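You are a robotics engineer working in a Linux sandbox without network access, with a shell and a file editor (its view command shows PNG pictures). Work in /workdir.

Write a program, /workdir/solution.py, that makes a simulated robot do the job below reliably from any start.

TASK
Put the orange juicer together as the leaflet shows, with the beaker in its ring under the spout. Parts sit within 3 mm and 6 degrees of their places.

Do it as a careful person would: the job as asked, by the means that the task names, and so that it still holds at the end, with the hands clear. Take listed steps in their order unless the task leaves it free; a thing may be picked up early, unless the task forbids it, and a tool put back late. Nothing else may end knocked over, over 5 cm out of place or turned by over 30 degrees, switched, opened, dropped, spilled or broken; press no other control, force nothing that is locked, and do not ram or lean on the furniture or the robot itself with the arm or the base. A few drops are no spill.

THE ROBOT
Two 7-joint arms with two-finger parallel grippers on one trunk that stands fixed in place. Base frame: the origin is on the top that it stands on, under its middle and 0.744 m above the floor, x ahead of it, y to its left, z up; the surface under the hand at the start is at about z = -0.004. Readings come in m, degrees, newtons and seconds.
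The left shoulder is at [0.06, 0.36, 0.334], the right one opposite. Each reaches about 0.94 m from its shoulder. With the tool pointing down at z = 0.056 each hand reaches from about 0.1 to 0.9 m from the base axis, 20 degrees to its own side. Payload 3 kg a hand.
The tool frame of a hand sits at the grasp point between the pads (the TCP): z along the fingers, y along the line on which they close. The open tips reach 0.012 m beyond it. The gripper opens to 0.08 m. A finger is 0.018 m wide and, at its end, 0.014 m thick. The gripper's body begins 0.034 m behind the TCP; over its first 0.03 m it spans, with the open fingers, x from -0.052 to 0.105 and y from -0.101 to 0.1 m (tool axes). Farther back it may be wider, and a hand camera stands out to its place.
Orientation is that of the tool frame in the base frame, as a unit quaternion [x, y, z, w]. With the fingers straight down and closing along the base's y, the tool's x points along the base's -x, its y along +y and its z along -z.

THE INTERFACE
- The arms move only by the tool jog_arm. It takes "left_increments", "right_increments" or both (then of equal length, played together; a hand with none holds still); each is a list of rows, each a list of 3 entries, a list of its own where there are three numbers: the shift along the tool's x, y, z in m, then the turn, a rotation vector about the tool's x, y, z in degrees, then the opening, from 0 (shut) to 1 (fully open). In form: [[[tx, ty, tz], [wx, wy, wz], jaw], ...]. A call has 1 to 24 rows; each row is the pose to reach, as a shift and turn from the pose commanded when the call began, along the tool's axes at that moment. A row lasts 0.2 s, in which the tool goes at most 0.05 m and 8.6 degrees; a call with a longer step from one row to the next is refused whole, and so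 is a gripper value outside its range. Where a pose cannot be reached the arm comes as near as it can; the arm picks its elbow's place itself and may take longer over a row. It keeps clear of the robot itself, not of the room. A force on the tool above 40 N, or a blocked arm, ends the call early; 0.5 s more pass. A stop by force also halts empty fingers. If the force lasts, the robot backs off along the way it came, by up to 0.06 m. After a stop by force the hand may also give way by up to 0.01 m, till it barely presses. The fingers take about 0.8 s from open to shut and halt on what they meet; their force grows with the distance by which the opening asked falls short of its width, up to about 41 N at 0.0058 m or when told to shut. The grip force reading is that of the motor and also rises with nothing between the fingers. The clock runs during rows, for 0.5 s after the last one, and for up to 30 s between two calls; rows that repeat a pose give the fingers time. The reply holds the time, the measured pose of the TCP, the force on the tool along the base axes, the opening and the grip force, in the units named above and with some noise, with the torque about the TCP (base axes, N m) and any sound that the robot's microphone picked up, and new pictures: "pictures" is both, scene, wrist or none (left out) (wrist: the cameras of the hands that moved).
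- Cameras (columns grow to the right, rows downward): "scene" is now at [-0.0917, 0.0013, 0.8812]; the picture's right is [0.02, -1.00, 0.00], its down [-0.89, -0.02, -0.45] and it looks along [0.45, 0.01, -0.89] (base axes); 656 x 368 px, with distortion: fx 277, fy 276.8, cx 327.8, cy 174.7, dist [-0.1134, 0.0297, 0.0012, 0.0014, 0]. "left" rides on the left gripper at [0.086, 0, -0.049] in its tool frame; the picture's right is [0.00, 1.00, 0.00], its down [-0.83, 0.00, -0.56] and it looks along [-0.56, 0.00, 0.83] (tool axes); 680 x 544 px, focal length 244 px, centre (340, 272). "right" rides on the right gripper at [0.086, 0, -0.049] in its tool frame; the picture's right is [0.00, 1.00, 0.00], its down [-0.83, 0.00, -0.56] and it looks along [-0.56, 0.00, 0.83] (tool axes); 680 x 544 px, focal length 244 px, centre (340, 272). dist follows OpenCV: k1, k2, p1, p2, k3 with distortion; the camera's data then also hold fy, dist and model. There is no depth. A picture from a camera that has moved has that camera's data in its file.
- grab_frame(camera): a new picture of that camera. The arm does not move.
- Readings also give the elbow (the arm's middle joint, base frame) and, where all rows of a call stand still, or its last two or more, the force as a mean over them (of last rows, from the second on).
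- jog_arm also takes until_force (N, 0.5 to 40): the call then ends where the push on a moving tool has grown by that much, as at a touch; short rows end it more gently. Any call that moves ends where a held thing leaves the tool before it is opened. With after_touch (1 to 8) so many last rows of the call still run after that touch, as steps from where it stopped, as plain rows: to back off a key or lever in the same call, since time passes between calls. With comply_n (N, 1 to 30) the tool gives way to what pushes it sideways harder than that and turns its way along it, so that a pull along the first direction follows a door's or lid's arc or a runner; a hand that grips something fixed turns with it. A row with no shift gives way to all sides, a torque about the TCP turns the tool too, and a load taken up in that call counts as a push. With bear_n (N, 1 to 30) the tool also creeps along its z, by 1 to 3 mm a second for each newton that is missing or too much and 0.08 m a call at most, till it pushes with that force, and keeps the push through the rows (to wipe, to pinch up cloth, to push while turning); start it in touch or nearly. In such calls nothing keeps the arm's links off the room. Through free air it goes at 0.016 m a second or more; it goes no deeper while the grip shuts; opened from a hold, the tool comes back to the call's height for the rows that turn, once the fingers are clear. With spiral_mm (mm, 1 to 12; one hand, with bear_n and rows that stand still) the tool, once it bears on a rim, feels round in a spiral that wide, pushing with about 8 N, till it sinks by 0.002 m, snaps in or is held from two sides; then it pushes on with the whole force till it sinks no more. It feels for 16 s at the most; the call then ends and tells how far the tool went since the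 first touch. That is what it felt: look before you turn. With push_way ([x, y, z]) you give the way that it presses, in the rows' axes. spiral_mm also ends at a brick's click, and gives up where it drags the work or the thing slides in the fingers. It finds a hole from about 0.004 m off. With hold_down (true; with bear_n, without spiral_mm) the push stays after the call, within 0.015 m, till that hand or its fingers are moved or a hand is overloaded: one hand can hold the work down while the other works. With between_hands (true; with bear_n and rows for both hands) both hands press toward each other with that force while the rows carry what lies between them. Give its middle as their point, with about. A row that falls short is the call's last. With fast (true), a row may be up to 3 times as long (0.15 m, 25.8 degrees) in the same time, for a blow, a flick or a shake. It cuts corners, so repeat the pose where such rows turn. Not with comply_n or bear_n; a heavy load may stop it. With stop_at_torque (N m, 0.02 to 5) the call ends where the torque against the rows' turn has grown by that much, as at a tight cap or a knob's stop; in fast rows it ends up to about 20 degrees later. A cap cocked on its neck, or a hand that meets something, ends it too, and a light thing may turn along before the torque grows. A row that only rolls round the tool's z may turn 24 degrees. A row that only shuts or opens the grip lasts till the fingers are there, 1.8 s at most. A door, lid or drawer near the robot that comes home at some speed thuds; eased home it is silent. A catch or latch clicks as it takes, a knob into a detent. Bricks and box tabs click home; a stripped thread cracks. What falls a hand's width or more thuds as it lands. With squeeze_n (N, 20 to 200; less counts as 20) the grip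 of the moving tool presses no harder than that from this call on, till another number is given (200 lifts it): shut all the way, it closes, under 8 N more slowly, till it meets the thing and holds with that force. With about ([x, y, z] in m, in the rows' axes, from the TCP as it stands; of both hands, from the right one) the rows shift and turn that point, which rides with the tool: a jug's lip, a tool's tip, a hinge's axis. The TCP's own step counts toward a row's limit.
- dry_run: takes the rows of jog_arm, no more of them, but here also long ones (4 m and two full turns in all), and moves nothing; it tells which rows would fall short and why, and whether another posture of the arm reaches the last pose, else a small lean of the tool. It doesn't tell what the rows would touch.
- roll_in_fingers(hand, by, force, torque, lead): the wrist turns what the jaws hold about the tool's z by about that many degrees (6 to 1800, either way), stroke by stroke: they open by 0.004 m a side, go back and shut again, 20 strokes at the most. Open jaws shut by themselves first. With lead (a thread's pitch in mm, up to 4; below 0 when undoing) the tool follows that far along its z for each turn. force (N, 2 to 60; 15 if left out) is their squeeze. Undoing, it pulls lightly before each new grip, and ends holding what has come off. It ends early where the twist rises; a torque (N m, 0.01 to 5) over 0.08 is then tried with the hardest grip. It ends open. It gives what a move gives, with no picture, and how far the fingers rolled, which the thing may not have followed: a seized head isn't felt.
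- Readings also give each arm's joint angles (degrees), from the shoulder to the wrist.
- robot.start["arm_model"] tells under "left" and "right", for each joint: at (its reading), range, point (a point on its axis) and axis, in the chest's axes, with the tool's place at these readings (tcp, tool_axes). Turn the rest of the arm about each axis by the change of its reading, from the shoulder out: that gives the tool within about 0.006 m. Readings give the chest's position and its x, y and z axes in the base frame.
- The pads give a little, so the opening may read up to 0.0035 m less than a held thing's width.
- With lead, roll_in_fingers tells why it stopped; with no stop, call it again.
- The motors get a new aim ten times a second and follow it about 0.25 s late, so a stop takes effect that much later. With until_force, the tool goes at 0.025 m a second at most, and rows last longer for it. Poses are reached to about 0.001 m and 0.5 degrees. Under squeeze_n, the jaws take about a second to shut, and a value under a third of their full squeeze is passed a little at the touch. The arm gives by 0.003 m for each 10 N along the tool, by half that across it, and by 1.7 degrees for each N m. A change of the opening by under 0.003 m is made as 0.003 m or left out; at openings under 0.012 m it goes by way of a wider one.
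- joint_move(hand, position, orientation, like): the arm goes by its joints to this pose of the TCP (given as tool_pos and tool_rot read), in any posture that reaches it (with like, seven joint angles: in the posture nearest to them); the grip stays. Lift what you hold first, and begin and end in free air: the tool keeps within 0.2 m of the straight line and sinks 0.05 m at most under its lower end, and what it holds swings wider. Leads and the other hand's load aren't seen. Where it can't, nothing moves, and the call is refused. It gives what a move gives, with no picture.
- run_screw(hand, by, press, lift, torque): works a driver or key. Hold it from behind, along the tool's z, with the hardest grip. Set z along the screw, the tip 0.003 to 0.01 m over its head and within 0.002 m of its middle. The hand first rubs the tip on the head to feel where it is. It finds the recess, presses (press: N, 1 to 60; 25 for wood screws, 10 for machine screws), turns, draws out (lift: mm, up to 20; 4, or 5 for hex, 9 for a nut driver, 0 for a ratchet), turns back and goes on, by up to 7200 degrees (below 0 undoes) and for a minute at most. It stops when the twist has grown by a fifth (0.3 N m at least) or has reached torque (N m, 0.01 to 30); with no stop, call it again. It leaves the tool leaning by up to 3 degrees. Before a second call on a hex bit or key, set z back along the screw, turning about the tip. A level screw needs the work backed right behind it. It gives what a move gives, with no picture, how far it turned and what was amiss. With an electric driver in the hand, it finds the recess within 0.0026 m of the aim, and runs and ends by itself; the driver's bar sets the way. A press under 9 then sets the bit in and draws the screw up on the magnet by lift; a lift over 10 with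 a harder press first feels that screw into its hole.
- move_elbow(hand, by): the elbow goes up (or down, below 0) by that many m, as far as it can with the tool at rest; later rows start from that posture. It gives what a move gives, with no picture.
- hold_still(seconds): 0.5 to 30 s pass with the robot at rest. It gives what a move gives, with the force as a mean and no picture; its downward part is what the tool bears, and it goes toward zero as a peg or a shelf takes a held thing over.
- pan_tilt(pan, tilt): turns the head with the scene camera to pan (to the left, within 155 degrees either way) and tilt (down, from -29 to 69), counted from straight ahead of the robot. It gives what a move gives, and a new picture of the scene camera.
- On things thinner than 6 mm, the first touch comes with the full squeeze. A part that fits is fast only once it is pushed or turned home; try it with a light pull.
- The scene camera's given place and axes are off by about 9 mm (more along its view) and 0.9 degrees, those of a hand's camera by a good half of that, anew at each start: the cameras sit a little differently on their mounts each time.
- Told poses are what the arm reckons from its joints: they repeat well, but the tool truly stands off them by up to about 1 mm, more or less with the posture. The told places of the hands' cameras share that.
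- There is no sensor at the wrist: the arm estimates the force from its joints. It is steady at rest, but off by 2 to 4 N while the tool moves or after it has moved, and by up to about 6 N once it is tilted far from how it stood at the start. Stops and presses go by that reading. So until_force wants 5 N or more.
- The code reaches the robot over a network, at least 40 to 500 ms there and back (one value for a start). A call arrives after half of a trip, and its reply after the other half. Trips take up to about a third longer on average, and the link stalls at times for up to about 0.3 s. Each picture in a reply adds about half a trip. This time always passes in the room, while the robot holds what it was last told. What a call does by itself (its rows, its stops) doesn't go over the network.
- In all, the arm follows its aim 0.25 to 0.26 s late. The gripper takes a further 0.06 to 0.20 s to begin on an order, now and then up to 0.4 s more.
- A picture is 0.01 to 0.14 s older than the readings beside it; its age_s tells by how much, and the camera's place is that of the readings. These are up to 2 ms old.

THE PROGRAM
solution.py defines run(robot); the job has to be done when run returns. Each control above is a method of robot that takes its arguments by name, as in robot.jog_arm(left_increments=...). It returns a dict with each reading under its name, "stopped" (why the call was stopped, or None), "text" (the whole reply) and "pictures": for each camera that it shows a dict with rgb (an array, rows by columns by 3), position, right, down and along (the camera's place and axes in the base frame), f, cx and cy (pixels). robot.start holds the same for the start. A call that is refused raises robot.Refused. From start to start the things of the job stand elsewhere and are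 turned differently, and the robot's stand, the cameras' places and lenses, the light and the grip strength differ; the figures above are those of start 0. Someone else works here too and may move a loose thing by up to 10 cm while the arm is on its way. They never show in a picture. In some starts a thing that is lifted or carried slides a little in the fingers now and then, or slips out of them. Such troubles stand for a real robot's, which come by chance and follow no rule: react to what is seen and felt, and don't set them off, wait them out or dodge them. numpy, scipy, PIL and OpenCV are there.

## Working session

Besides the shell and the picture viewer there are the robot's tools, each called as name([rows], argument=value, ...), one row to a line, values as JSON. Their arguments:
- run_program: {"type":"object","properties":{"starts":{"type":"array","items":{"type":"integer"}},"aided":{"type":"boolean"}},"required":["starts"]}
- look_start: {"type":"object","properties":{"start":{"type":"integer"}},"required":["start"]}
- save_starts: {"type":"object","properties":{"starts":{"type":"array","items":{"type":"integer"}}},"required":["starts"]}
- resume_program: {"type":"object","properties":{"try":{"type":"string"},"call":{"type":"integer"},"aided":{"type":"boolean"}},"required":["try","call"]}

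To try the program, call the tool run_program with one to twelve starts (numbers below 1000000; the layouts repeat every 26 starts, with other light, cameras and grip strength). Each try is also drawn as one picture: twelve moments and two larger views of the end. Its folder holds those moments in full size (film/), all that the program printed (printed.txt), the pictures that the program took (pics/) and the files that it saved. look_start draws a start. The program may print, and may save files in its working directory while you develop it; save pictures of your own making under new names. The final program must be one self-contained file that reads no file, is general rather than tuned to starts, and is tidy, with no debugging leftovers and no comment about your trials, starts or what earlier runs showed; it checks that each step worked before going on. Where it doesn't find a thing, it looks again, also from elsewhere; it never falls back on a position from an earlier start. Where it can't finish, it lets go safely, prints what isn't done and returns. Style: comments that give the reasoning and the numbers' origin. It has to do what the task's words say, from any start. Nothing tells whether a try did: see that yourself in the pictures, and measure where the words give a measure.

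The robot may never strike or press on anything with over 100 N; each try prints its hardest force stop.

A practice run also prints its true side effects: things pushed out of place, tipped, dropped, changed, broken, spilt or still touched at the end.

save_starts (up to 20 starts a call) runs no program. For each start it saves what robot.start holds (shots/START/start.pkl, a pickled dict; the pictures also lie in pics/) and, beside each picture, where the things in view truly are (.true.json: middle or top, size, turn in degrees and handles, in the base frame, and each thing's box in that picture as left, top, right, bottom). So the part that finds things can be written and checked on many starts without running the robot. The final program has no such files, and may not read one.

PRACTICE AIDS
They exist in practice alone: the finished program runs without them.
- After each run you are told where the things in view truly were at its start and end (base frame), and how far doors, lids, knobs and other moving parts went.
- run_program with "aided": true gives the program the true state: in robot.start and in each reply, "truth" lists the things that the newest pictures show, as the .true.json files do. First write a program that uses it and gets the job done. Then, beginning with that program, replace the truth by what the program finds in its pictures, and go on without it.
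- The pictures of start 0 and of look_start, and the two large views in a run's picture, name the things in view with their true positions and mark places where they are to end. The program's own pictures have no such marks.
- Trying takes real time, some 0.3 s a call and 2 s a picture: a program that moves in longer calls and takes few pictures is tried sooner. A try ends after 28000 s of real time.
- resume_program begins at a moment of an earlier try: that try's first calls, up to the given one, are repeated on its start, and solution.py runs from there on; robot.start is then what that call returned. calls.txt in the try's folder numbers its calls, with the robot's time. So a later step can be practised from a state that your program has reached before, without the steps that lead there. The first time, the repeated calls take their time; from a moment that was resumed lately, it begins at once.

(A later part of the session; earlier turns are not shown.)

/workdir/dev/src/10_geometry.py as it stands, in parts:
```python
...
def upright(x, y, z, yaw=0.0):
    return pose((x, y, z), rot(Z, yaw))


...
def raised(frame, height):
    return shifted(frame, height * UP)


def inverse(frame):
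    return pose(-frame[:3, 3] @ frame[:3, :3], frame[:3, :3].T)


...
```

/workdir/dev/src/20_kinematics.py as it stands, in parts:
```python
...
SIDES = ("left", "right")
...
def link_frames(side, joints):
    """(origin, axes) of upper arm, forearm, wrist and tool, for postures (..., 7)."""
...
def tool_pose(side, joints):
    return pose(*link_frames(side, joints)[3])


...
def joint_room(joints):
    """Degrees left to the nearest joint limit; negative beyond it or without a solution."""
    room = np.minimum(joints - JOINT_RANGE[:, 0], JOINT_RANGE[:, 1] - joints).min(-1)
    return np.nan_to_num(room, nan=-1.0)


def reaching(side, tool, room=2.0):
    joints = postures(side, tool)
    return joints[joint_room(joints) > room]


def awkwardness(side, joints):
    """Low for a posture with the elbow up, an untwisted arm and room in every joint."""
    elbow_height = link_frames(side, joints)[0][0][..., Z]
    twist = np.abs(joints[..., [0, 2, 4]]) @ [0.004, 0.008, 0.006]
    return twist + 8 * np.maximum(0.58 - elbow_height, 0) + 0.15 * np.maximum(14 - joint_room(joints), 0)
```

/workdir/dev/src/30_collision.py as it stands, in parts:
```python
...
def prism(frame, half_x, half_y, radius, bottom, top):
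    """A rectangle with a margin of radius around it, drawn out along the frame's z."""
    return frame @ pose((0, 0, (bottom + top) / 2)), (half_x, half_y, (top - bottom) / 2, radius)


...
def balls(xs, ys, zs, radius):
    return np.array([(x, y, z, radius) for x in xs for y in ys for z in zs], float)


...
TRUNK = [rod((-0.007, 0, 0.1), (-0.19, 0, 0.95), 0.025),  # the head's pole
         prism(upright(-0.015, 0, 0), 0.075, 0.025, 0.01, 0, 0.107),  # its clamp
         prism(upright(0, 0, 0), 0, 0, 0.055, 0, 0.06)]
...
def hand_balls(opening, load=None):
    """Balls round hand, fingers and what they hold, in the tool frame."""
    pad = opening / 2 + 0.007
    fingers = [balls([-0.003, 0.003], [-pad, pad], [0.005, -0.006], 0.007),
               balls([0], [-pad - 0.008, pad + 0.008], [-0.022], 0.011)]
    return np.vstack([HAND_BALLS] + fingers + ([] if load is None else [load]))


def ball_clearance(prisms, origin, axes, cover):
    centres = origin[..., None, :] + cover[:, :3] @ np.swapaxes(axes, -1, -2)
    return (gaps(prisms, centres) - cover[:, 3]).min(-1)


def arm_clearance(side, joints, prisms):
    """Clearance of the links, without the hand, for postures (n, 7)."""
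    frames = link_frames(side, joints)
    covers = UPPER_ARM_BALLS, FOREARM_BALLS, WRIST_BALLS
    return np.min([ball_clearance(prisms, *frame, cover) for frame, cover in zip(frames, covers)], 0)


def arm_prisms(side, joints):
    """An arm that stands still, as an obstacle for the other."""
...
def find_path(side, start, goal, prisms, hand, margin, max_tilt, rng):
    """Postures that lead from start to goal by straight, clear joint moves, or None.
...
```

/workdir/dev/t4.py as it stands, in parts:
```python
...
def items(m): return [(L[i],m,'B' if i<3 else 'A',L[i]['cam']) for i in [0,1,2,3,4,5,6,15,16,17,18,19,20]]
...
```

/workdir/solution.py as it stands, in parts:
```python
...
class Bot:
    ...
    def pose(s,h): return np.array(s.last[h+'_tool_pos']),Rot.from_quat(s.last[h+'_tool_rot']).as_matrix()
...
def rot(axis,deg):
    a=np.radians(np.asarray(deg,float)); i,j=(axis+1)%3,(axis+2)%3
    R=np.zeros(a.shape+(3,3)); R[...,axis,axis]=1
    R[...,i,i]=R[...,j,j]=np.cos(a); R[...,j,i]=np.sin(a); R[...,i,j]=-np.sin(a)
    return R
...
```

View /tmp/m.png

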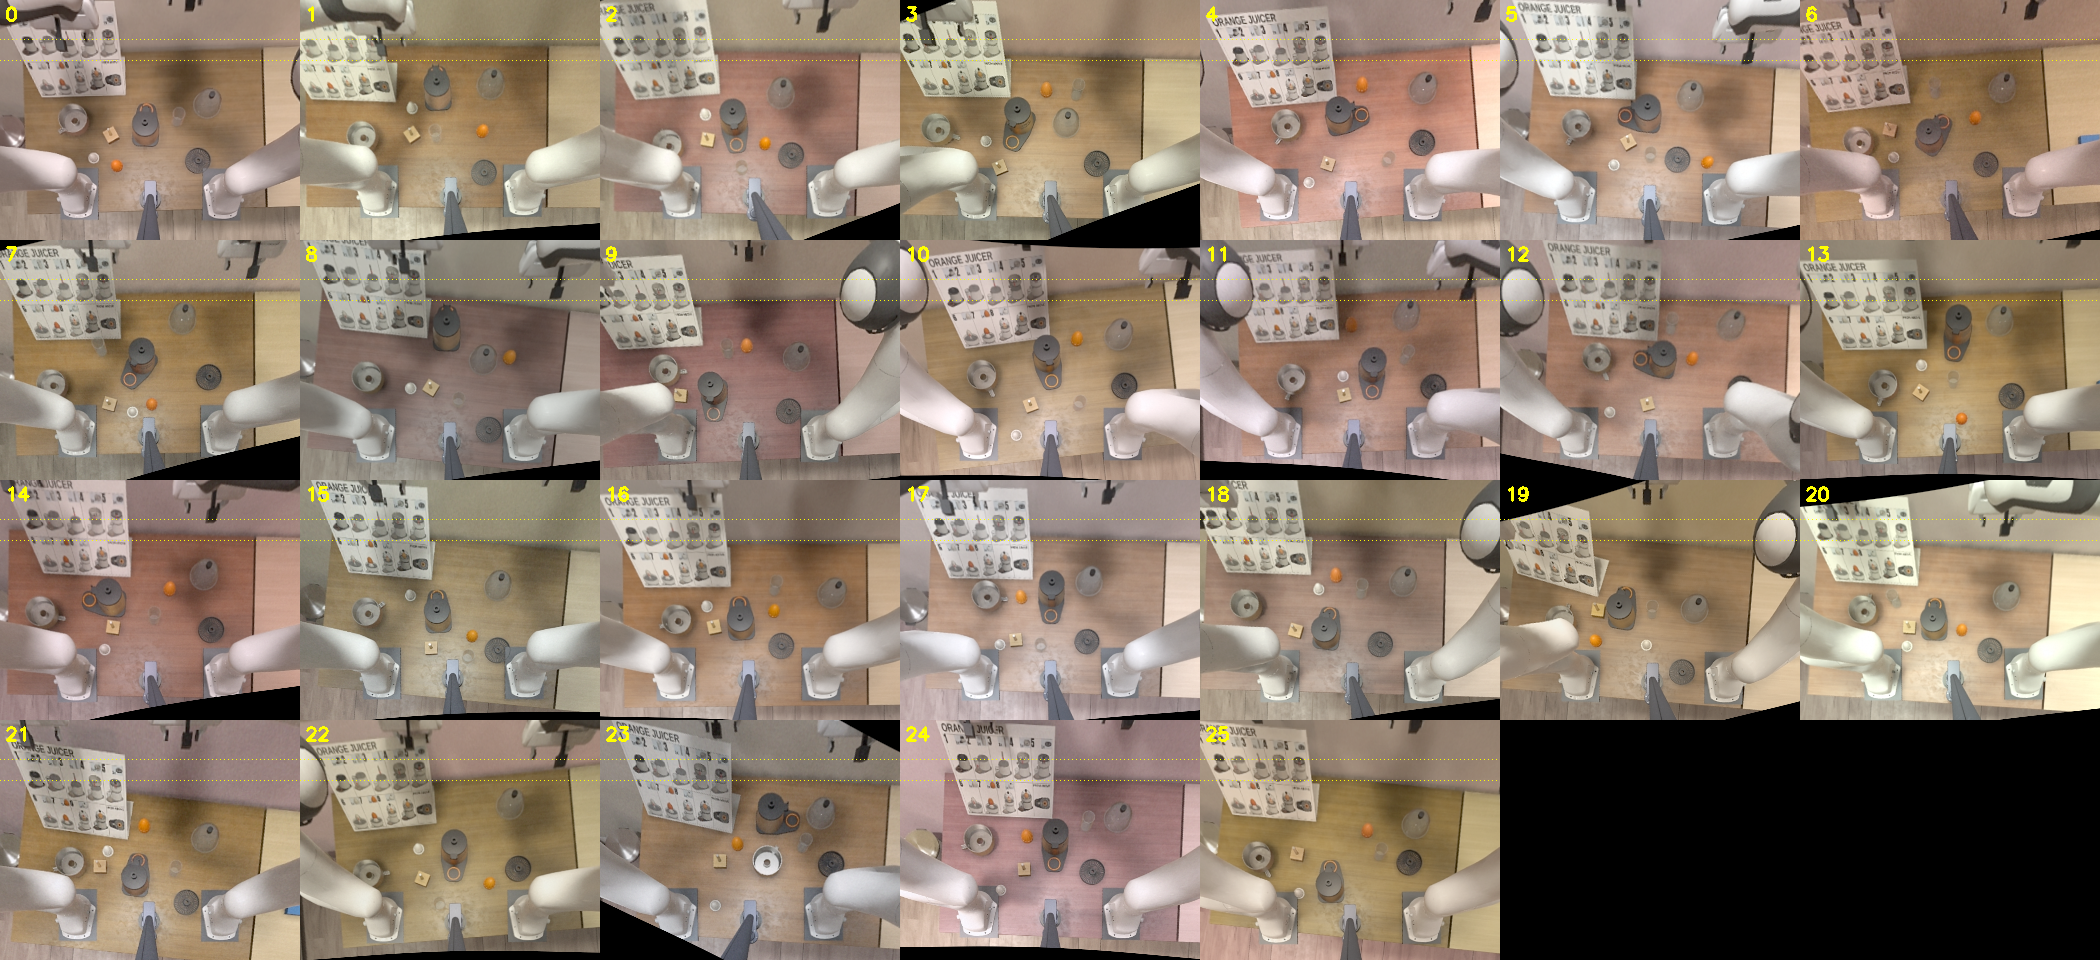

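```bash
cd /workdir/dev/src; cat >> 20_kinematics.py <<'EOF'
def follow(side, joints, tools):
    """Postures (len(tools), n, 7) that the least joint motion passes on a way through tool poses.

    This is close to what the arm does by itself in a jog.
    """
    nudges = np.vstack([np.zeros(7), 0.01 * np.eye(7)])
    passed = []
    for tool in tools:
        for _ in range(3):
            tcp, axes = link_frames(side, joints[:, None] + nudges)[3]
            turn = np.cross(axes, tool[:3, :3], axisa=-2, axisb=-2).sum(-2) / 2
            miss = np.concatenate([tool[:3, 3] - tcp, 0.3 * turn], -1)
            slope = (miss[:, :1] - miss[:, 1:]) / 0.01
            damped = np.swapaxes(slope, 1, 2) @ slope + 1e-8 * np.eye(6)
            joints = joints + (slope @ np.linalg.solve(damped, miss[:, 0, :, None]))[..., 0]
        joints = np.where(np.linalg.norm(miss[:, :1], axis=2) < 0.002, joints, 999.0)
        passed.append(joints)
    return np.array(passed)


EOF
cat >> 30_collision.py <<'EOF'
@dataclass
class Approach:
    """A jog that is clear from its first tool pose to its last, and the posture to begin it in."""
    tools: list
    joints: np.ndarray
    cost: float


def in_steps(tools, step):
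    """Tool poses at most a step apart along straight moves between the given ones."""
    fine = [tools[0]]
    for a, b in zip(tools, tools[1:]):
        count = 1 + int(np.linalg.norm(b[:3, 3] - a[:3, 3]) / step)
        fine += [pose(a[:3, 3] + (b - a)[:3, 3] * (k + 1) / count, b[:3, :3]) for k in range(count)]
    return fine


def find_approaches(side, ways, prisms, hand, now, count=1):
    """The best few of the offered ways, each a (tool poses, cost) pair, that an arm can go."""
    offers = []
    for tools, cost in ways:
        fine = np.array(in_steps(tools, 0.02))
        gap = ball_clearance(prisms, fine[:, :3, 3], fine[:, :3, :3], hand).min()
        joints = reaching(side, tools[-1]) if gap > 0.003 else []
        if len(joints):
            costs = (cost + 60 * max(0.025 - gap, 0) + awkwardness(side, joints)
                     + 0.001 * np.abs(joints - now).sum(1))
            order = np.argsort(costs)
            tried = np.concatenate([order[:4], order[4::max(len(order) // 8, 1)]])
            offers.append((costs.min(), fine, tools, joints[tried], costs[tried]))
    found = []
    for least, fine, tools, joints, costs in sorted(offers, key=lambda offer: offer[0]):
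        if len(found) >= count and found[count - 1].cost < least:
            break
        passed = follow(side, joints, fine[::-1])
        gap = arm_clearance(side, passed.reshape(-1, 7), prisms).reshape(len(fine), -1).min(0)
        room = joint_room(passed).min(0)
        costs = costs + 0.15 * np.maximum(12 - room, 0) + 40 * np.maximum(0.025 - gap, 0)
        costs[(room < 1.5) | (gap < 0.003)] = np.inf
        if np.isfinite(costs.min()):
            found.append(Approach(tools, passed[-1, costs.argmin()], costs.min()))
            found.sort(key=lambda approach: approach.cost)
    return found[:count]


EOF
cat > 40_arm.py <<'EOF'
# ---------------------------------------------------------------------------
# The robot's controls
# ---------------------------------------------------------------------------
FULL_OPENING = 0.08


class Link:
    """Makes the calls and keeps the newest of every reading."""

    def __init__(self, robot):
        self.robot = robot
        self.readings = dict(robot.start)

    def call(self, control, **arguments):
        reply = getattr(self.robot, control)(**arguments)
        self.readings.update(reply)
        return reply


class Arm:
    def __init__(self, link, side):
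        self.link, self.side = link, side
        self.jaw = min(self.width / FULL_OPENING, 1.0)

    def reading(self, name):
        return np.array(self.link.readings[f"{self.side}_{name}"], float)

    @property
    def joints(self):
        return self.reading("joint angles")

    @property
    def tool(self):
        return pose(self.reading("tool_pos"), Rotation.from_quat(self.reading("tool_rot")).as_matrix())

    @property
    def width(self):
        return float(self.reading("grip_width"))

    def rows(self, targets, step):
        """Rows through the target poses; 8 degrees keeps within a row's limit."""
        here = inverse(self.tool)
        rows, before = [], np.zeros(6)
        for target in targets:
            move = here @ target
            after = np.concatenate([move[:3, 3], Rotation.from_matrix(move[:3, :3]).as_rotvec(degrees=True)])
            count = 1 + int(max(np.linalg.norm((after - before)[:3]) / step,
                                np.linalg.norm((after - before)[3:]) / 8))
            rows += [[row[:3].tolist(), row[3:].tolist(), self.jaw]
                     for row in np.linspace(before, after, count + 1)[1:]]
            before = after
        return rows

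    def jog(self, rows, **options):
        return self.link.call("jog_arm", **{f"{self.side}_increments": rows}, **options)

    def slide(self, target, step=0.02, **options):
        """Go straight to a pose and settle there; returns why the call was stopped, if it was."""
        for _ in range(5):
            rows = self.rows([target], step)
            stopped = self.jog((rows + rows[-1:])[:24], **options)["stopped"]
            if stopped or len(rows) < 24:
                break
        return stopped

    def can_slide(self, targets):
        reply = self.link.call("dry_run", **{f"{self.side}_increments": self.rows(targets, 0.03)[:24]})
        return "fall short" not in reply["text"]

    def set_jaws(self, opening, **options):
        self.jaw = float(np.clip(opening / FULL_OPENING, 0, 1))
        return self.jog([[[0, 0, 0], [0, 0, 0], self.jaw]] * 2, **options)

    def hop(self, joints):
        """One joint move; False if the robot refuses it or is stopped on the way."""
        tool = tool_pose(self.side, joints)
        try:
            reply = self.link.call("joint_move", hand=self.side, position=tool[:3, 3].tolist(),
                                   orientation=Rotation.from_matrix(tool[:3, :3]).as_quat().tolist(),
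                                   like=joints.tolist())
        except self.link.robot.Refused:
            return False
        return not reply["stopped"]


EOF
cd ..; cat > x3.py <<'EOF'
import pickle
def run(robot):
    link=Link(robot); A={s:Arm(link,s) for s in SIDES}; rng=np.random.default_rng(0); truth={}; log=[]
    other=lambda s:'left' if s=='right' else 'right'
    def upd():
        for t in link.readings.get('truth',[]): truth[t['name']]=t
    def look(cam,tag):
        link.call('hold_still',seconds=0.5)
        p=dict(link.call('grab_frame',camera=cam)['pictures'][cam]); upd(); p.update(tag=tag,cam=cam,**{k:v for k,v in link.readings.items() if k not in('pictures','text')}); log.append(p)
    def prisms(side,skip=None):
        o=TRUNK+arm_prisms(other(side),A[other(side)].joints)+[prism(upright(0,0,0),2,2,0,-0.1,tz-0.004),prism(upright(1.2,0,0),0.5,2,0,0,1)]
        for n,t in truth.items():
            if n!=skip:
                f=upright(*t['centre'],t['yaw']); s=np.array(t['size'])/2
                if n in('leaflet','juicer base','spindle holder'): o.append(prism(f,s[0],s[1],0,-s[2],s[2]))
                else: o.append(prism(f,0,0,max(s[:2].max(),0.015),-s[2],s[2]))
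        return o
    def travel(a,q,load=None,skip=None,tilt=130):
        path=find_path(a.side,a.joints,q,prisms(a.side,skip),hand_balls(a.width,load),0.025,tilt,rng)
        if path is None: print('no path',a.side,q.round()); return False
        for h in path:
            if not a.hop(h): print('refused',a.side,a.joints,h.round()); return False
        return True
    def goto(a,tools,load=None,skip=None):
        for ap in find_approaches(a.side,[([t],0) for t in tools],prisms(a.side,skip),hand_balls(a.width,load),a.joints,3):
            if travel(a,ap.joints,load,skip): return True
        print('goto failed',a.side); return False
    def dn(yaw,pitch=0): return rot(Z,yaw)@FINGERS_DOWN@rot(Y,pitch)
    def viewpose(target,yaw,pitch,dist):
        R=dn(yaw,pitch); return pose(np.array(target)-R@np.array([-0.5623,0,0.8269])*dist-R@[0.086,0,-0.049],R)
    park={'left':pose((0.25,0.62,0.38),dn(45)),'right':pose((0.25,-0.62,0.38),dn(-45))}
    upd(); tz=truth['juicer base']['foot_top_z'][0]
    for s in SIDES: goto(A[s],[park[s]])
    look('scene','scene')
    for s in SIDES:
        for yaw,pitch,d in ((0,0,0.22),(70,0,0.22),(-70,0,0.22),(0,25,0.2),(0,-20,0.25),(90,-45,0.22)):
            if goto(A[s],[viewpose(np.array(truth['juicer base']['centre'])+[0,0,0.03],yaw*(1 if s=='right' else -1),pitch,d)]): look(s,'base')
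        goto(A[s],[park[s]])
    for n,s,gz,w in (('lemon cone','left',0.016,0.07),('drive spindle','left',0.06,0.04),('juicer bowl','left',0.035,0.025),('orange cone','right',0.02,0.08),('pulp strainer','right',0.016,0.05),('dust cover','right',0.081,0.05),('juice beaker','right',0.067,0.08)):
        a,b=A[s],A[other(s)]; t=truth[n]; c=np.array(t['centre']); c[2]=tz+gz; ways=[]
        a.set_jaws(w)
        for yaw in range(0,360,60 if n=='drive spindle' else 15):
            R=dn(yaw+t['yaw']+90); p=c.copy()
            if n=='juicer bowl': p=c+rot(Z,t['yaw'])@[0,0.0155,0]+R[:,1]*0.067
            ways.append(([pose(p+[0,0,0.07],R),pose(p,R)],0))
        ap=find_approaches(s,ways,prisms(s,n),hand_balls(w),a.joints)
        if not ap: print('no approach',n); continue
        ap=ap[0]
        if not travel(a,ap.joints): continue
        look(s,n+' hover'); print(n,a.can_slide(ap.tools[1:]),link.readings['text'][:100])
        if np.abs(np.array(truth[n]['centre'])-t['centre']).max()>0.002: print('moved',n); goto(a,[park[s]]); continue
        print(a.slide(ap.tools[1],until_force=10)); look(s,n+' open')
        a.set_jaws(0,squeeze_n=30); print(n,'width',a.width,a.reading('grasp_force'),a.reading('force'),(a.tool-ap.tools[1])[:3,3].round(4)); g=a.tool
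        a.slide(ap.tools[0]); look(s,n+' held'); print(a.width,a.reading('force'))
        load=balls([0],[0],[0.02],0.03); sg=1 if s=='left' else -1; ctr=np.array([0.36,0.03*sg,0.34])
        if n=='juicer bowl': load=balls([0],[-0.067],[0.0],0.04)
        off=np.array([0,0,-0.02 if n!='dust cover' else -0.05])
        if goto(a,[pose(ctr+[0,0.04*sg*(n=='juicer bowl'),0],dn(y)) for y in ((0,) if n=='juicer bowl' else (0,-20*sg))],load,n):
            ctr2=np.array(truth[n]['centre'])*0+a.tool[:3,3]+off+(a.tool[:3,1]*-0.067 if n=='juicer bowl' else 0)
            big=0.06*(n in('juicer bowl','dust cover','pulp strainer'))
            if goto(b,[viewpose(ctr2,y*sg,-56,d+big) for y in (70,50,90) for d in (0.17,0.2)],None,n): look(b.side,n+' side')
            if goto(b,[viewpose(ctr2,y*sg,p,d+big) for y in (70,50,90) for d in (0.15,0.18) for p in (-95,)],None,n): look(b.side,n+' below')
            goto(b,[viewpose(ctr2,80*sg,-56,0.3)],None,n)
            if goto(a,[pose(ctr+[0,0.02*sg,-0.04],dn(y*sg,-80)) for y in (-80,)],load,n):
                ctr2=a.tool[:3,3]+a.tool[:3,2]*(gz-0.0)+(a.tool[:3,1]*-0.067 if n=='juicer bowl' else 0)
                if goto(b,[viewpose(ctr2,y*sg,-66,d+big) for y in (100,90) for d in (0.11,0.14)],None,n): look(b.side,n+' under')
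            goto(b,[park[b.side]],None,n)
        if travel(a,ap.joints,load,n):
            look(s,n+' back'); a.slide(ap.tools[0]); print(a.slide(raised(g,-0.002),until_force=8),(a.tool-g)[:3,3].round(4))
            a.set_jaws(w); a.slide(ap.tools[0])
        else: break
    pickle.dump(log,open('log.pkl','wb'))
EOF
cat src/[1-4]0_*.py x3.py > ../solution.py; python3 -c "
exec(open('../solution.py').read())
import time
q=reaching('left',pose((0.207,0.285,0.01),FINGERS_DOWN)); t=time.time()
print(follow('left',q[:2],[pose((0.207,0.285,z),FINGERS_DOWN) for z in np.arange(0.01,0.14,0.02)]).round(),time.time()-t)
ways=[([pose((0.207,0.285,z),rot(Z,y)@FINGERS_DOWN) for z in (0.09,0.01)],0) for y in range(0,360,15)]
t=time.time(); q0=np.array([7.9, -16.9, 5.5, 139.3, 2.0, 57.6, 12.3]); ap=find_approaches('left',ways,TRUNK,hand_balls(.07),q0,2); print([(a.joints.round(),a.cost) for a in ap],time.time()-t)
t=time.time(); print(np.round(find_path('left',q0,ap[0].joints,TRUNK+[prism(upright(0,0,0),2,2,0,-0.1,0.05)],hand_balls(.07),.025,50,np.random.default_rng(0))),time.time()-t)
"
```

```text
[[[  -1.   19.   10.  166. -147.    6. -205.]
  [   3.   19.    8.  165. -150.    5. -200.]]

 [[   3.   13.    4.  168. -143.    2. -209.]
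  [   8.   13.    2.  167. -147.    1. -204.]]

 [[  20.    7.  -15.  172. -133.   -3. -222.]
  [  25.    8.  -17.  170. -140.   -4. -212.]]

 [[ 999.  999.  999.  999.  999.  999.  999.]
  [ 999.  999.  999.  999.  999.  999.  999.]]

 [[ 999.  999.  999.  999.  999.  999.  999.]
  [ 999.  999.  999.  999.  999.  999.  999.]]

 [[ 999.  999.  999.  999.  999.  999.  999.]
  [ 999.  999.  999.  999.  999.  999.  999.]]

 [[ 999.  999.  999.  999.  999.  999.  999.]
  [ 999.  999.  999.  999.  999.  999.  999.]]] 0.002691507339477539
[] 0.05932784080505371Traceback (most recent call last):
  File "<string>", line 8, in <module>
    t=time.time(); print(np.round(find_path('left',q0,ap[0].joints,TRUNK+[prism(upright(0,0,0),2,2,0,-0.1,0.05)],hand_balls(.07),.025,50,np.random.default_rng(0))),time.time()-t)
                                                      ~~^^^
IndexError: list index out of range
```

```bash
cd /workdir/dev; cat > x4.py <<'EOF'
def run(robot):
    np.set_printoptions(precision=1,suppress=True,linewidth=200)
    link=Link(robot); a=Arm(link,'left'); rng=np.random.default_rng(0)
    P=TRUNK+[prism(upright(0,0,0),2,2,0,-0.1,0.0),prism(upright(0.58,0.475,0),0.1,0.21,0,0,0.27),prism(upright(0.3,0.13,0),0.03,0.1,0,0,0.08),prism(upright(0.28,0.435,0),0,0,0.09,0,0.045)]+arm_prisms('right',Arm(link,'right').joints)
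    for xy,z0 in (((0.152,0.254),0.11),((0.023,0.169),0.13),((0.167,0.168),0.12)):
        ways=[([pose((*xy,z0),rot(Z,y)@FINGERS_DOWN)],0) for y in range(0,360,15) if ball_clearance(P,np.array([*xy,0.03]),rot(Z,y)@FINGERS_DOWN,hand_balls(.08))>0.01]
        aps=find_approaches('left',ways,P,hand_balls(.08),a.joints,1)
        if not aps: print('none',xy); continue
        ap=aps[0]; path=find_path('left',a.joints,ap.joints,P,hand_balls(.08),.025,60,rng); print('path',np.round(path) if path else None)
        for h in path: print(a.hop(h),a.joints)
        t=ap.tools[0]
        for z in (0.09,0.07,0.05,0.03,0.05,0.07,0.09,0.11,0.13):
            T=pose((*xy,z),t[:3,:3]); pred=follow('left',a.joints[None],[T])[0,0]; ok=a.can_slide([T]); tx=link.readings['text']
            a.slide(T); print(z,a.joints,pred,(a.tool-T)[:3,3]*1000,a.reading('force'),'' if ok else tx)
EOF
cat src/[1-4]0_*.py x4.py > ../solution.py
```

```text
(no output)
```

run_program(starts=[1])

```text
start 1: the program ran to its end; ended at 35 s after 40 calls; force stops 0; side effects: none; picture: runs/007_start1/film.png
truly, at the start (base frame, m): juicer base middle [0.534, 0.061, 0.051], turned 92.0 degrees; juice beaker middle [0.295, 0.071, 0.03], turned -64.0 degrees; drive spindle middle [0.304, 0.188, 0.033], turned -56.0 degrees; juicer bowl middle [0.278, 0.435, 0.015], turned -137.0 degrees; pulp strainer middle [0.119, -0.165, 0.001], turned -168.0 degrees; lemon cone middle [0.441, 0.188, 0.014], turned -11.0 degrees; orange cone middle [0.321, -0.158, 0.02], turned -26.0 degrees; dust cover middle [0.546, -0.199, 0.037], turned -172.0 degrees; spindle holder middle [0.304, 0.188, 0.005], turned -56.0 degrees; leaflet middle [0.578, 0.475, 0.126], turned -92.0 degrees
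truly, at the end (base frame, m): juicer base middle [0.534, 0.061, 0.051], turned 92.0 degrees; juice beaker middle [0.295, 0.071, 0.03], turned -64.0 degrees; juicer bowl middle [0.278, 0.435, 0.015], turned -137.0 degrees; pulp strainer middle [0.119, -0.165, 0.001], turned -168.0 degrees; lemon cone middle [0.441, 0.188, 0.014], turned -11.0 degrees; orange cone middle [0.321, -0.158, 0.02], turned -26.0 degrees; dust cover middle [0.546, -0.199, 0.037], turned -172.0 degrees; spindle holder middle [0.304, 0.188, 0.005], turned -56.0 degrees
 0. ] 
0.05 [ -67.5  -10.4  150.7  166.1 -133.1   -6.9   -7.9] [ -66.    -9.2  145.8  169.4 -119.8   -5.9  -25. ] [0.7 0.4 0.4] [ 0.4 -2.7  1. ] 
0.03 [ -82.4  -11.8  164.9  165.8 -132.4   -4.1   -9.6] [-100.4  -13.8  180.6  166.3 -128.9    0.2  -15.9] [ 0.5 -0.4 10.8] [ 0.3 -1.6 -1.2] left hand would fall short: row 1 (row 1: joint 3 at its end (1 is at the shoulder); short by 0.012 m and 0.0 degrees; another posture of the arm reaches the last pose)
0.05 [ -68.3  -10.3  151.   166.5 -131.2   -6.7  -10.4] [ -67.5  -10.3  150.1  166.7 -130.2   -6.7  -11.6] [ 0.5 -0.1 -0.3] [ 1.4 -2.1  0.3] 
0.07 [ -37.5   -9.5  125.4  164.4 -143.4  -12.5    7. ] [ -34.1   -9.9  119.7  165.7 -137.3  -12.7   -1. ] [-0.3 -0.1  0.2] [ 1.  -1.2 -0.8] 
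0.09 [ -18.5   -6.5  110.3  162.9 -156.8  -16.1   24.7] [ -17.8   -6.7  110.   162.8 -157.   -16.2   25.2] [ 0.3  0.4 -0.1] [ 1.4 -0.9 -0.9] 
0.11 [  19.7   -5.7   75.6  162.1 -164.3  -20.1   35.2] [999. 999. 999. 999. 999. 999. 999.] [-0.7 -0.6  0.2] [ 0.3 -0.5  0.3] 
0.13 [  35.1  -11.5   57.2  163.  -157.3  -25.1   25.8] [999. 999. 999. 999. 999. 999. 999.] [0.3 0.2 0. ] [ 0.2 -0.2 -1.1] 
path [[ -32.  -12.   83.  159. -152.  -25.   70.]]
True [ -33.1  -13.8   83.   159.8 -147.1  -25.8   64.3]
0.09 [ -56.6  -13.1  104.3  161.5 -138.6  -19.7   53.3] [ -58.7  -12.5  107.5  160.6 -142.   -19.5   57.8] [-0.2  0.7 -0.1] [ 0.8 -2.7  1.8] 
0.07 [ -71.   -14.7  116.9  162.7 -128.8  -16.7   41.6] [ -72.1  -14.2  117.9  162.7 -129.5  -16.3   42.2] [ 0.3 -0.3  0.1] [ 1.9 -1.7  0.5] 
0.05 [ -92.3  -13.5  134.8  165.8 -115.   -10.4   24. ] [ -91.6  -13.7  134.4  165.5 -116.1  -10.9   25. ] [ 0.3  0.1 -0.6] [ 2.2 -1.8  0.2] 
0.03 [-120.5  -15.7  164.   162.1 -125.9   -4.8   34.8] [999. 999. 999. 999. 999. 999. 999.] [ 1.2 -0.2  1. ] [0.4 0.1 0.8] 
0.05 [-100.8  -13.3  144.8  163.3 -125.3   -9.9   35.7] [ -96.   -13.7  140.   163.5 -123.9  -10.6   34.1] [-1.7 -0.2 -0.8] [ 0.5 -1.5  0.4] 
0.07 [ -78.5  -12.5  125.6  161.4 -136.5  -15.    49.9] [ -75.5  -13.4  122.3  161.8 -133.7  -15.7   47.3] [0.2 0.4 0. ] [ 0.3 -2.  -0.8] 
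0.09 [ -62.   -11.6  112.1  159.5 -146.5  -19.3   63.7] [ -62.7  -11.   112.8  159.7 -146.9  -18.9   63.8] [ 0.5 -0.1  0.3] [ 0.7 -1.4 -0.8] 
0.11 [ -44.7   -8.3   97.6  158.6 -156.9  -21.7   76.5] [ -45.3   -8.2   98.5  158.4 -157.6  -21.9   77.4] [-0.2 -0.2 -0.2] [ 1.1 -1.7 -1.2] 
0.13 [ -20.9  -10.4   73.6  158.8 -156.7  -25.9   75.9] [ -15.8   -6.5   71.4  157.7 -165.2  -25.1   87. ] [-0.1  0.3  0.2] [ 1.6 -1.1 -0.9]
```

```bash
cd /workdir/dev; ls -la . src; cat src/10_geometry.py src/20_kinematics.py
```

```text
.:
total 100
drwxr-xr-x 3 agent agent 4096 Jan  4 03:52 .
drwxr-xr-x 7 agent agent 4096 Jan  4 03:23 ..
-rw-r--r-- 1 agent agent  825 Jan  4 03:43 c22.pkl
-rw-r--r-- 1 agent agent 1718 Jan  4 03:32 kin.py
-rw-r--r-- 1 agent agent 3320 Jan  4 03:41 meas.py
-rw-r--r-- 1 agent agent  508 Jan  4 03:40 mont.py
-rw-r--r-- 1 agent agent 5071 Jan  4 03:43 pfit.py
drwxr-xr-x 2 agent agent 4096 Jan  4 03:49 src
-rw-r--r-- 1 agent agent  602 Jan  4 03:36 t1.py
-rw-r--r-- 1 agent agent  264 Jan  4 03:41 t2.py
-rw-r--r-- 1 agent agent  287 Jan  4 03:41 t3.py
-rw-r--r-- 1 agent agent 1789 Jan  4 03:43 t4.py
-rw-r--r-- 1 agent agent  729 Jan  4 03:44 t5.py
-rw-r--r-- 1 agent agent 1009 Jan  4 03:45 t6.py
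-rw-r--r-- 1 agent agent 1210 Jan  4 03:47 t7.py
-rw-r--r-- 1 agent agent  556 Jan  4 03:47 t8.py
-rw-r--r-- 1 agent agent 1126 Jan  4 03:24 x1.py
-rw-r--r-- 1 agent agent 1834 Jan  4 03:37 x2.py
-rw-r--r-- 1 agent agent 5232 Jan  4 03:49 x3.py
-rw-r--r-- 1 agent agent 1262 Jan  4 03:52 x4.py
-rw-r--r-- 1 agent agent 2135 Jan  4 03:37 xgo.py
-rw-r--r-- 1 agent agent 2317 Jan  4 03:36 xkin.py
-rw-r--r-- 1 agent agent 2304 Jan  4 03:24 xlib.py

src:
total 36
drwxr-xr-x 2 agent agent 4096 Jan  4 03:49 .
drwxr-xr-x 3 agent agent 4096 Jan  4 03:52 ..
-rw-r--r-- 1 agent agent 2101 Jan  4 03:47 10_geometry.py
-rw-r--r-- 1 agent agent 4926 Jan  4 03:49 20_kinematics.py
-rw-r--r-- 1 agent agent 9468 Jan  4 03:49 30_collision.py
-rw-r--r-- 1 agent agent 3215 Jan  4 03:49 40_arm.py
from dataclasses import dataclass, field

import cv2
import numpy as np
from scipy.sparse.csgraph import dijkstra
from scipy.spatial.transform import Rotation


class Trouble(Exception):
    """A step did not work; the message says what was seen or felt."""


# ---------------------------------------------------------------------------
# Poses: 4 x 4 matrices, lengths in metres, angles in degrees
# ---------------------------------------------------------------------------
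X, Y, Z = 0, 1, 2
UP = np.array([0.0, 0.0, 1.0])
FINGERS_DOWN = np.diag([-1.0, 1.0, -1.0])


def rot(axis, degrees):
    """Rotation matrices about a coordinate axis, for one angle or an array."""
    angle = np.radians(np.asarray(degrees, float))
    i, j = (axis + 1) % 3, (axis + 2) % 3
    matrix = np.zeros(angle.shape + (3, 3))
    matrix[..., axis, axis] = 1
    matrix[..., i, i] = matrix[..., j, j] = np.cos(angle)
    matrix[..., j, i] = np.sin(angle)
    matrix[..., i, j] = -np.sin(angle)
    return matrix


def pose(position=(0, 0, 0), axes=np.eye(3)):
    matrix = np.eye(4)
    matrix[:3, :3], matrix[:3, 3] = axes, position
    return matrix


def upright(x, y, z, yaw=0.0):
    return pose((x, y, z), rot(Z, yaw))


def shifted(frame, step):
    """The frame moved by a step given in base axes."""
    return pose(frame[:3, 3] + step, frame[:3, :3])


def raised(frame, height):
    return shifted(frame, height * UP)


def inverse(frame):
    return pose(-frame[:3, 3] @ frame[:3, :3], frame[:3, :3].T)


def placed(frame, points):
    return np.asarray(points) @ frame[:3, :3].T + frame[:3, 3]


def yaw_of(frame):
    return np.degrees(np.arctan2(frame[1, 0] - frame[0, 1], frame[0, 0] + frame[1, 1]))


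def tilt_of(frame):
    return np.degrees(np.arccos(np.clip(frame[2, 2], -1, 1)))


def wrapped(angle, period=360.0):
    return (angle + period / 2) % period - period / 2


def apart(a, b):
    """Distance between two frames as seen from above."""
    return np.linalg.norm(a[:2, 3] - b[:2, 3])


def unit(vectors):
    return vectors / (np.linalg.norm(vectors, axis=-1, keepdims=True) + 1e-12)


# ---------------------------------------------------------------------------
# Arm kinematics. Link lengths, signs and ranges are those of the robot's
# arm_model with all joints turned to zero.
# ---------------------------------------------------------------------------
SIDES = ("left", "right")
SHOULDER = {"left": np.array([0.06, 0.36, 0.334]), "right": np.array([0.06, -0.36, 0.334])}
JOINT_SIGNS = {"left": np.array([-1.0, 1, -1, 1, -1, 1, -1]), "right": np.ones(7)}
JOINT_RANGE = np.array([[-164.0, 164], [-99, 99], [-164, 164], [6, 174],
                        [-164, 164], [-33, 179], [-209, 119]])
SHOULDER_TO_ELBOW = np.array([0.0825, 0, 0.316])
ELBOW_TO_WRIST = np.array([-0.0825, 0, 0.384])
WRIST_TO_TCP = np.array([-0.088, 0, 0.207])
LAST_JOINT_SAMPLES = np.arange(-205.0, 116.0, 5.0)


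def link_frames(side, joints):
    """(origin, axes) of upper arm, forearm, wrist and tool, for postures (..., 7)."""
    q = np.asarray(joints, float) * JOINT_SIGNS[side]
    upper = rot(Z, q[..., 0]) @ rot(Y, q[..., 1]) @ rot(Z, q[..., 2])
    elbow = SHOULDER[side] + upper @ SHOULDER_TO_ELBOW
    bent = upper @ rot(Y, q[..., 3])
    wrist = elbow + bent @ ELBOW_TO_WRIST
    forearm = bent @ rot(Z, q[..., 4])
    last = forearm @ rot(Y, q[..., 5])
    tcp = wrist + last @ WRIST_TO_TCP
    return (elbow, upper), (wrist, forearm), (wrist, last), (tcp, last @ rot(Z, q[..., 6]))


def tool_pose(side, joints):
    return pose(*link_frames(side, joints)[3])


def postures(side, tool):
    """All postures that reach a tool pose, in closed form; NaN where there is none.

    The last joint's angle is the free parameter. It fixes the wrist's place, whose distance
    from the shoulder gives the elbow's bend. Wrist and shoulder each have two solutions.
    """
    signs = JOINT_SIGNS[side]
    q7 = LAST_JOINT_SAMPLES * signs[6]
    last = tool[:3, :3] @ rot(Z, -q7)
    reach = SHOULDER[side] - tool[:3, 3] + last @ WRIST_TO_TCP
    a, b = np.linalg.norm(SHOULDER_TO_ELBOW), np.linalg.norm(ELBOW_TO_WRIST)
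    straight = np.arcsin(SHOULDER_TO_ELBOW[0] / a) - np.arcsin(ELBOW_TO_WRIST[0] / b)
    found = []
    with np.errstate(invalid="ignore"):
        q4 = np.degrees(straight + np.arccos(((reach ** 2).sum(1) - a * a - b * b) / (2 * a * b)))
        in_forearm = -(rot(Y, -q4) @ SHOULDER_TO_ELBOW + ELBOW_TO_WRIST)
        in_last = np.einsum("nji,nj->ni", last, reach)
        spread = np.arccos(in_forearm[:, Z] / np.hypot(in_last[:, X], in_last[:, Z]))
        for wrist_way in (1, -1):
            q6 = np.degrees(np.arctan2(-in_last[:, X], in_last[:, Z]) + wrist_way * spread)
            turned = np.einsum("nij,nj->ni", rot(Y, q6), in_last)
            q5 = np.degrees(np.arctan2(0, in_forearm[:, X]) - np.arctan2(turned[:, Y], turned[:, X]))
            upper = last @ rot(Y, -q6) @ rot(Z, -q5) @ rot(Y, -q4)
            for way in (1, -1):
                q1 = np.degrees(np.arctan2(way * upper[:, 1, 2], way * upper[:, 0, 2]))
                q2 = way * np.degrees(np.arccos(np.clip(upper[:, 2, 2], -1, 1)))
                q3 = np.degrees(np.arctan2(way * upper[:, 2, 1], -way * upper[:, 2, 0]))
                found.append(np.stack([q1, q2, q3, q4, q5, q6, q7], 1) * signs)
    middle = JOINT_RANGE.mean(1)
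    return wrapped(np.concatenate(found) - middle) + middle


def joint_room(joints):
    """Degrees left to the nearest joint limit; negative beyond it or without a solution."""
    room = np.minimum(joints - JOINT_RANGE[:, 0], JOINT_RANGE[:, 1] - joints).min(-1)
    return np.nan_to_num(room, nan=-1.0)


def reaching(side, tool, room=2.0):
    joints = postures(side, tool)
    return joints[joint_room(joints) > room]


def awkwardness(side, joints):
    """Low for a posture with the elbow up, an untwisted arm and room in every joint."""
    elbow_height = link_frames(side, joints)[0][0][..., Z]
    twist = np.abs(joints[..., [0, 2, 4]]) @ [0.004, 0.008, 0.006]
    return twist + 8 * np.maximum(0.58 - elbow_height, 0) + 0.15 * np.maximum(14 - joint_room(joints), 0)


def follow(side, joints, tools):
    """Postures (len(tools), n, 7) that the least joint motion passes on a way through tool poses.

    This is close to what the arm does by itself in a jog.
    """
    nudges = np.vstack([np.zeros(7), 0.01 * np.eye(7)])
    passed = []
    for tool in tools:
        for _ in range(3):
            tcp, axes = link_frames(side, joints[:, None] + nudges)[3]
            turn = np.cross(axes, tool[:3, :3], axisa=-2, axisb=-2).sum(-2) / 2
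            miss = np.concatenate([tool[:3, 3] - tcp, 0.3 * turn], -1)
            slope = (miss[:, :1] - miss[:, 1:]) / 0.01
            damped = np.swapaxes(slope, 1, 2) @ slope + 1e-8 * np.eye(6)
            joints = joints + (slope @ np.linalg.solve(damped, miss[:, 0, :, None]))[..., 0]
        joints = np.where(np.linalg.norm(miss[:, :1], axis=2) < 0.002, joints, 999.0)
        passed.append(joints)
    return np.array(passed)
```

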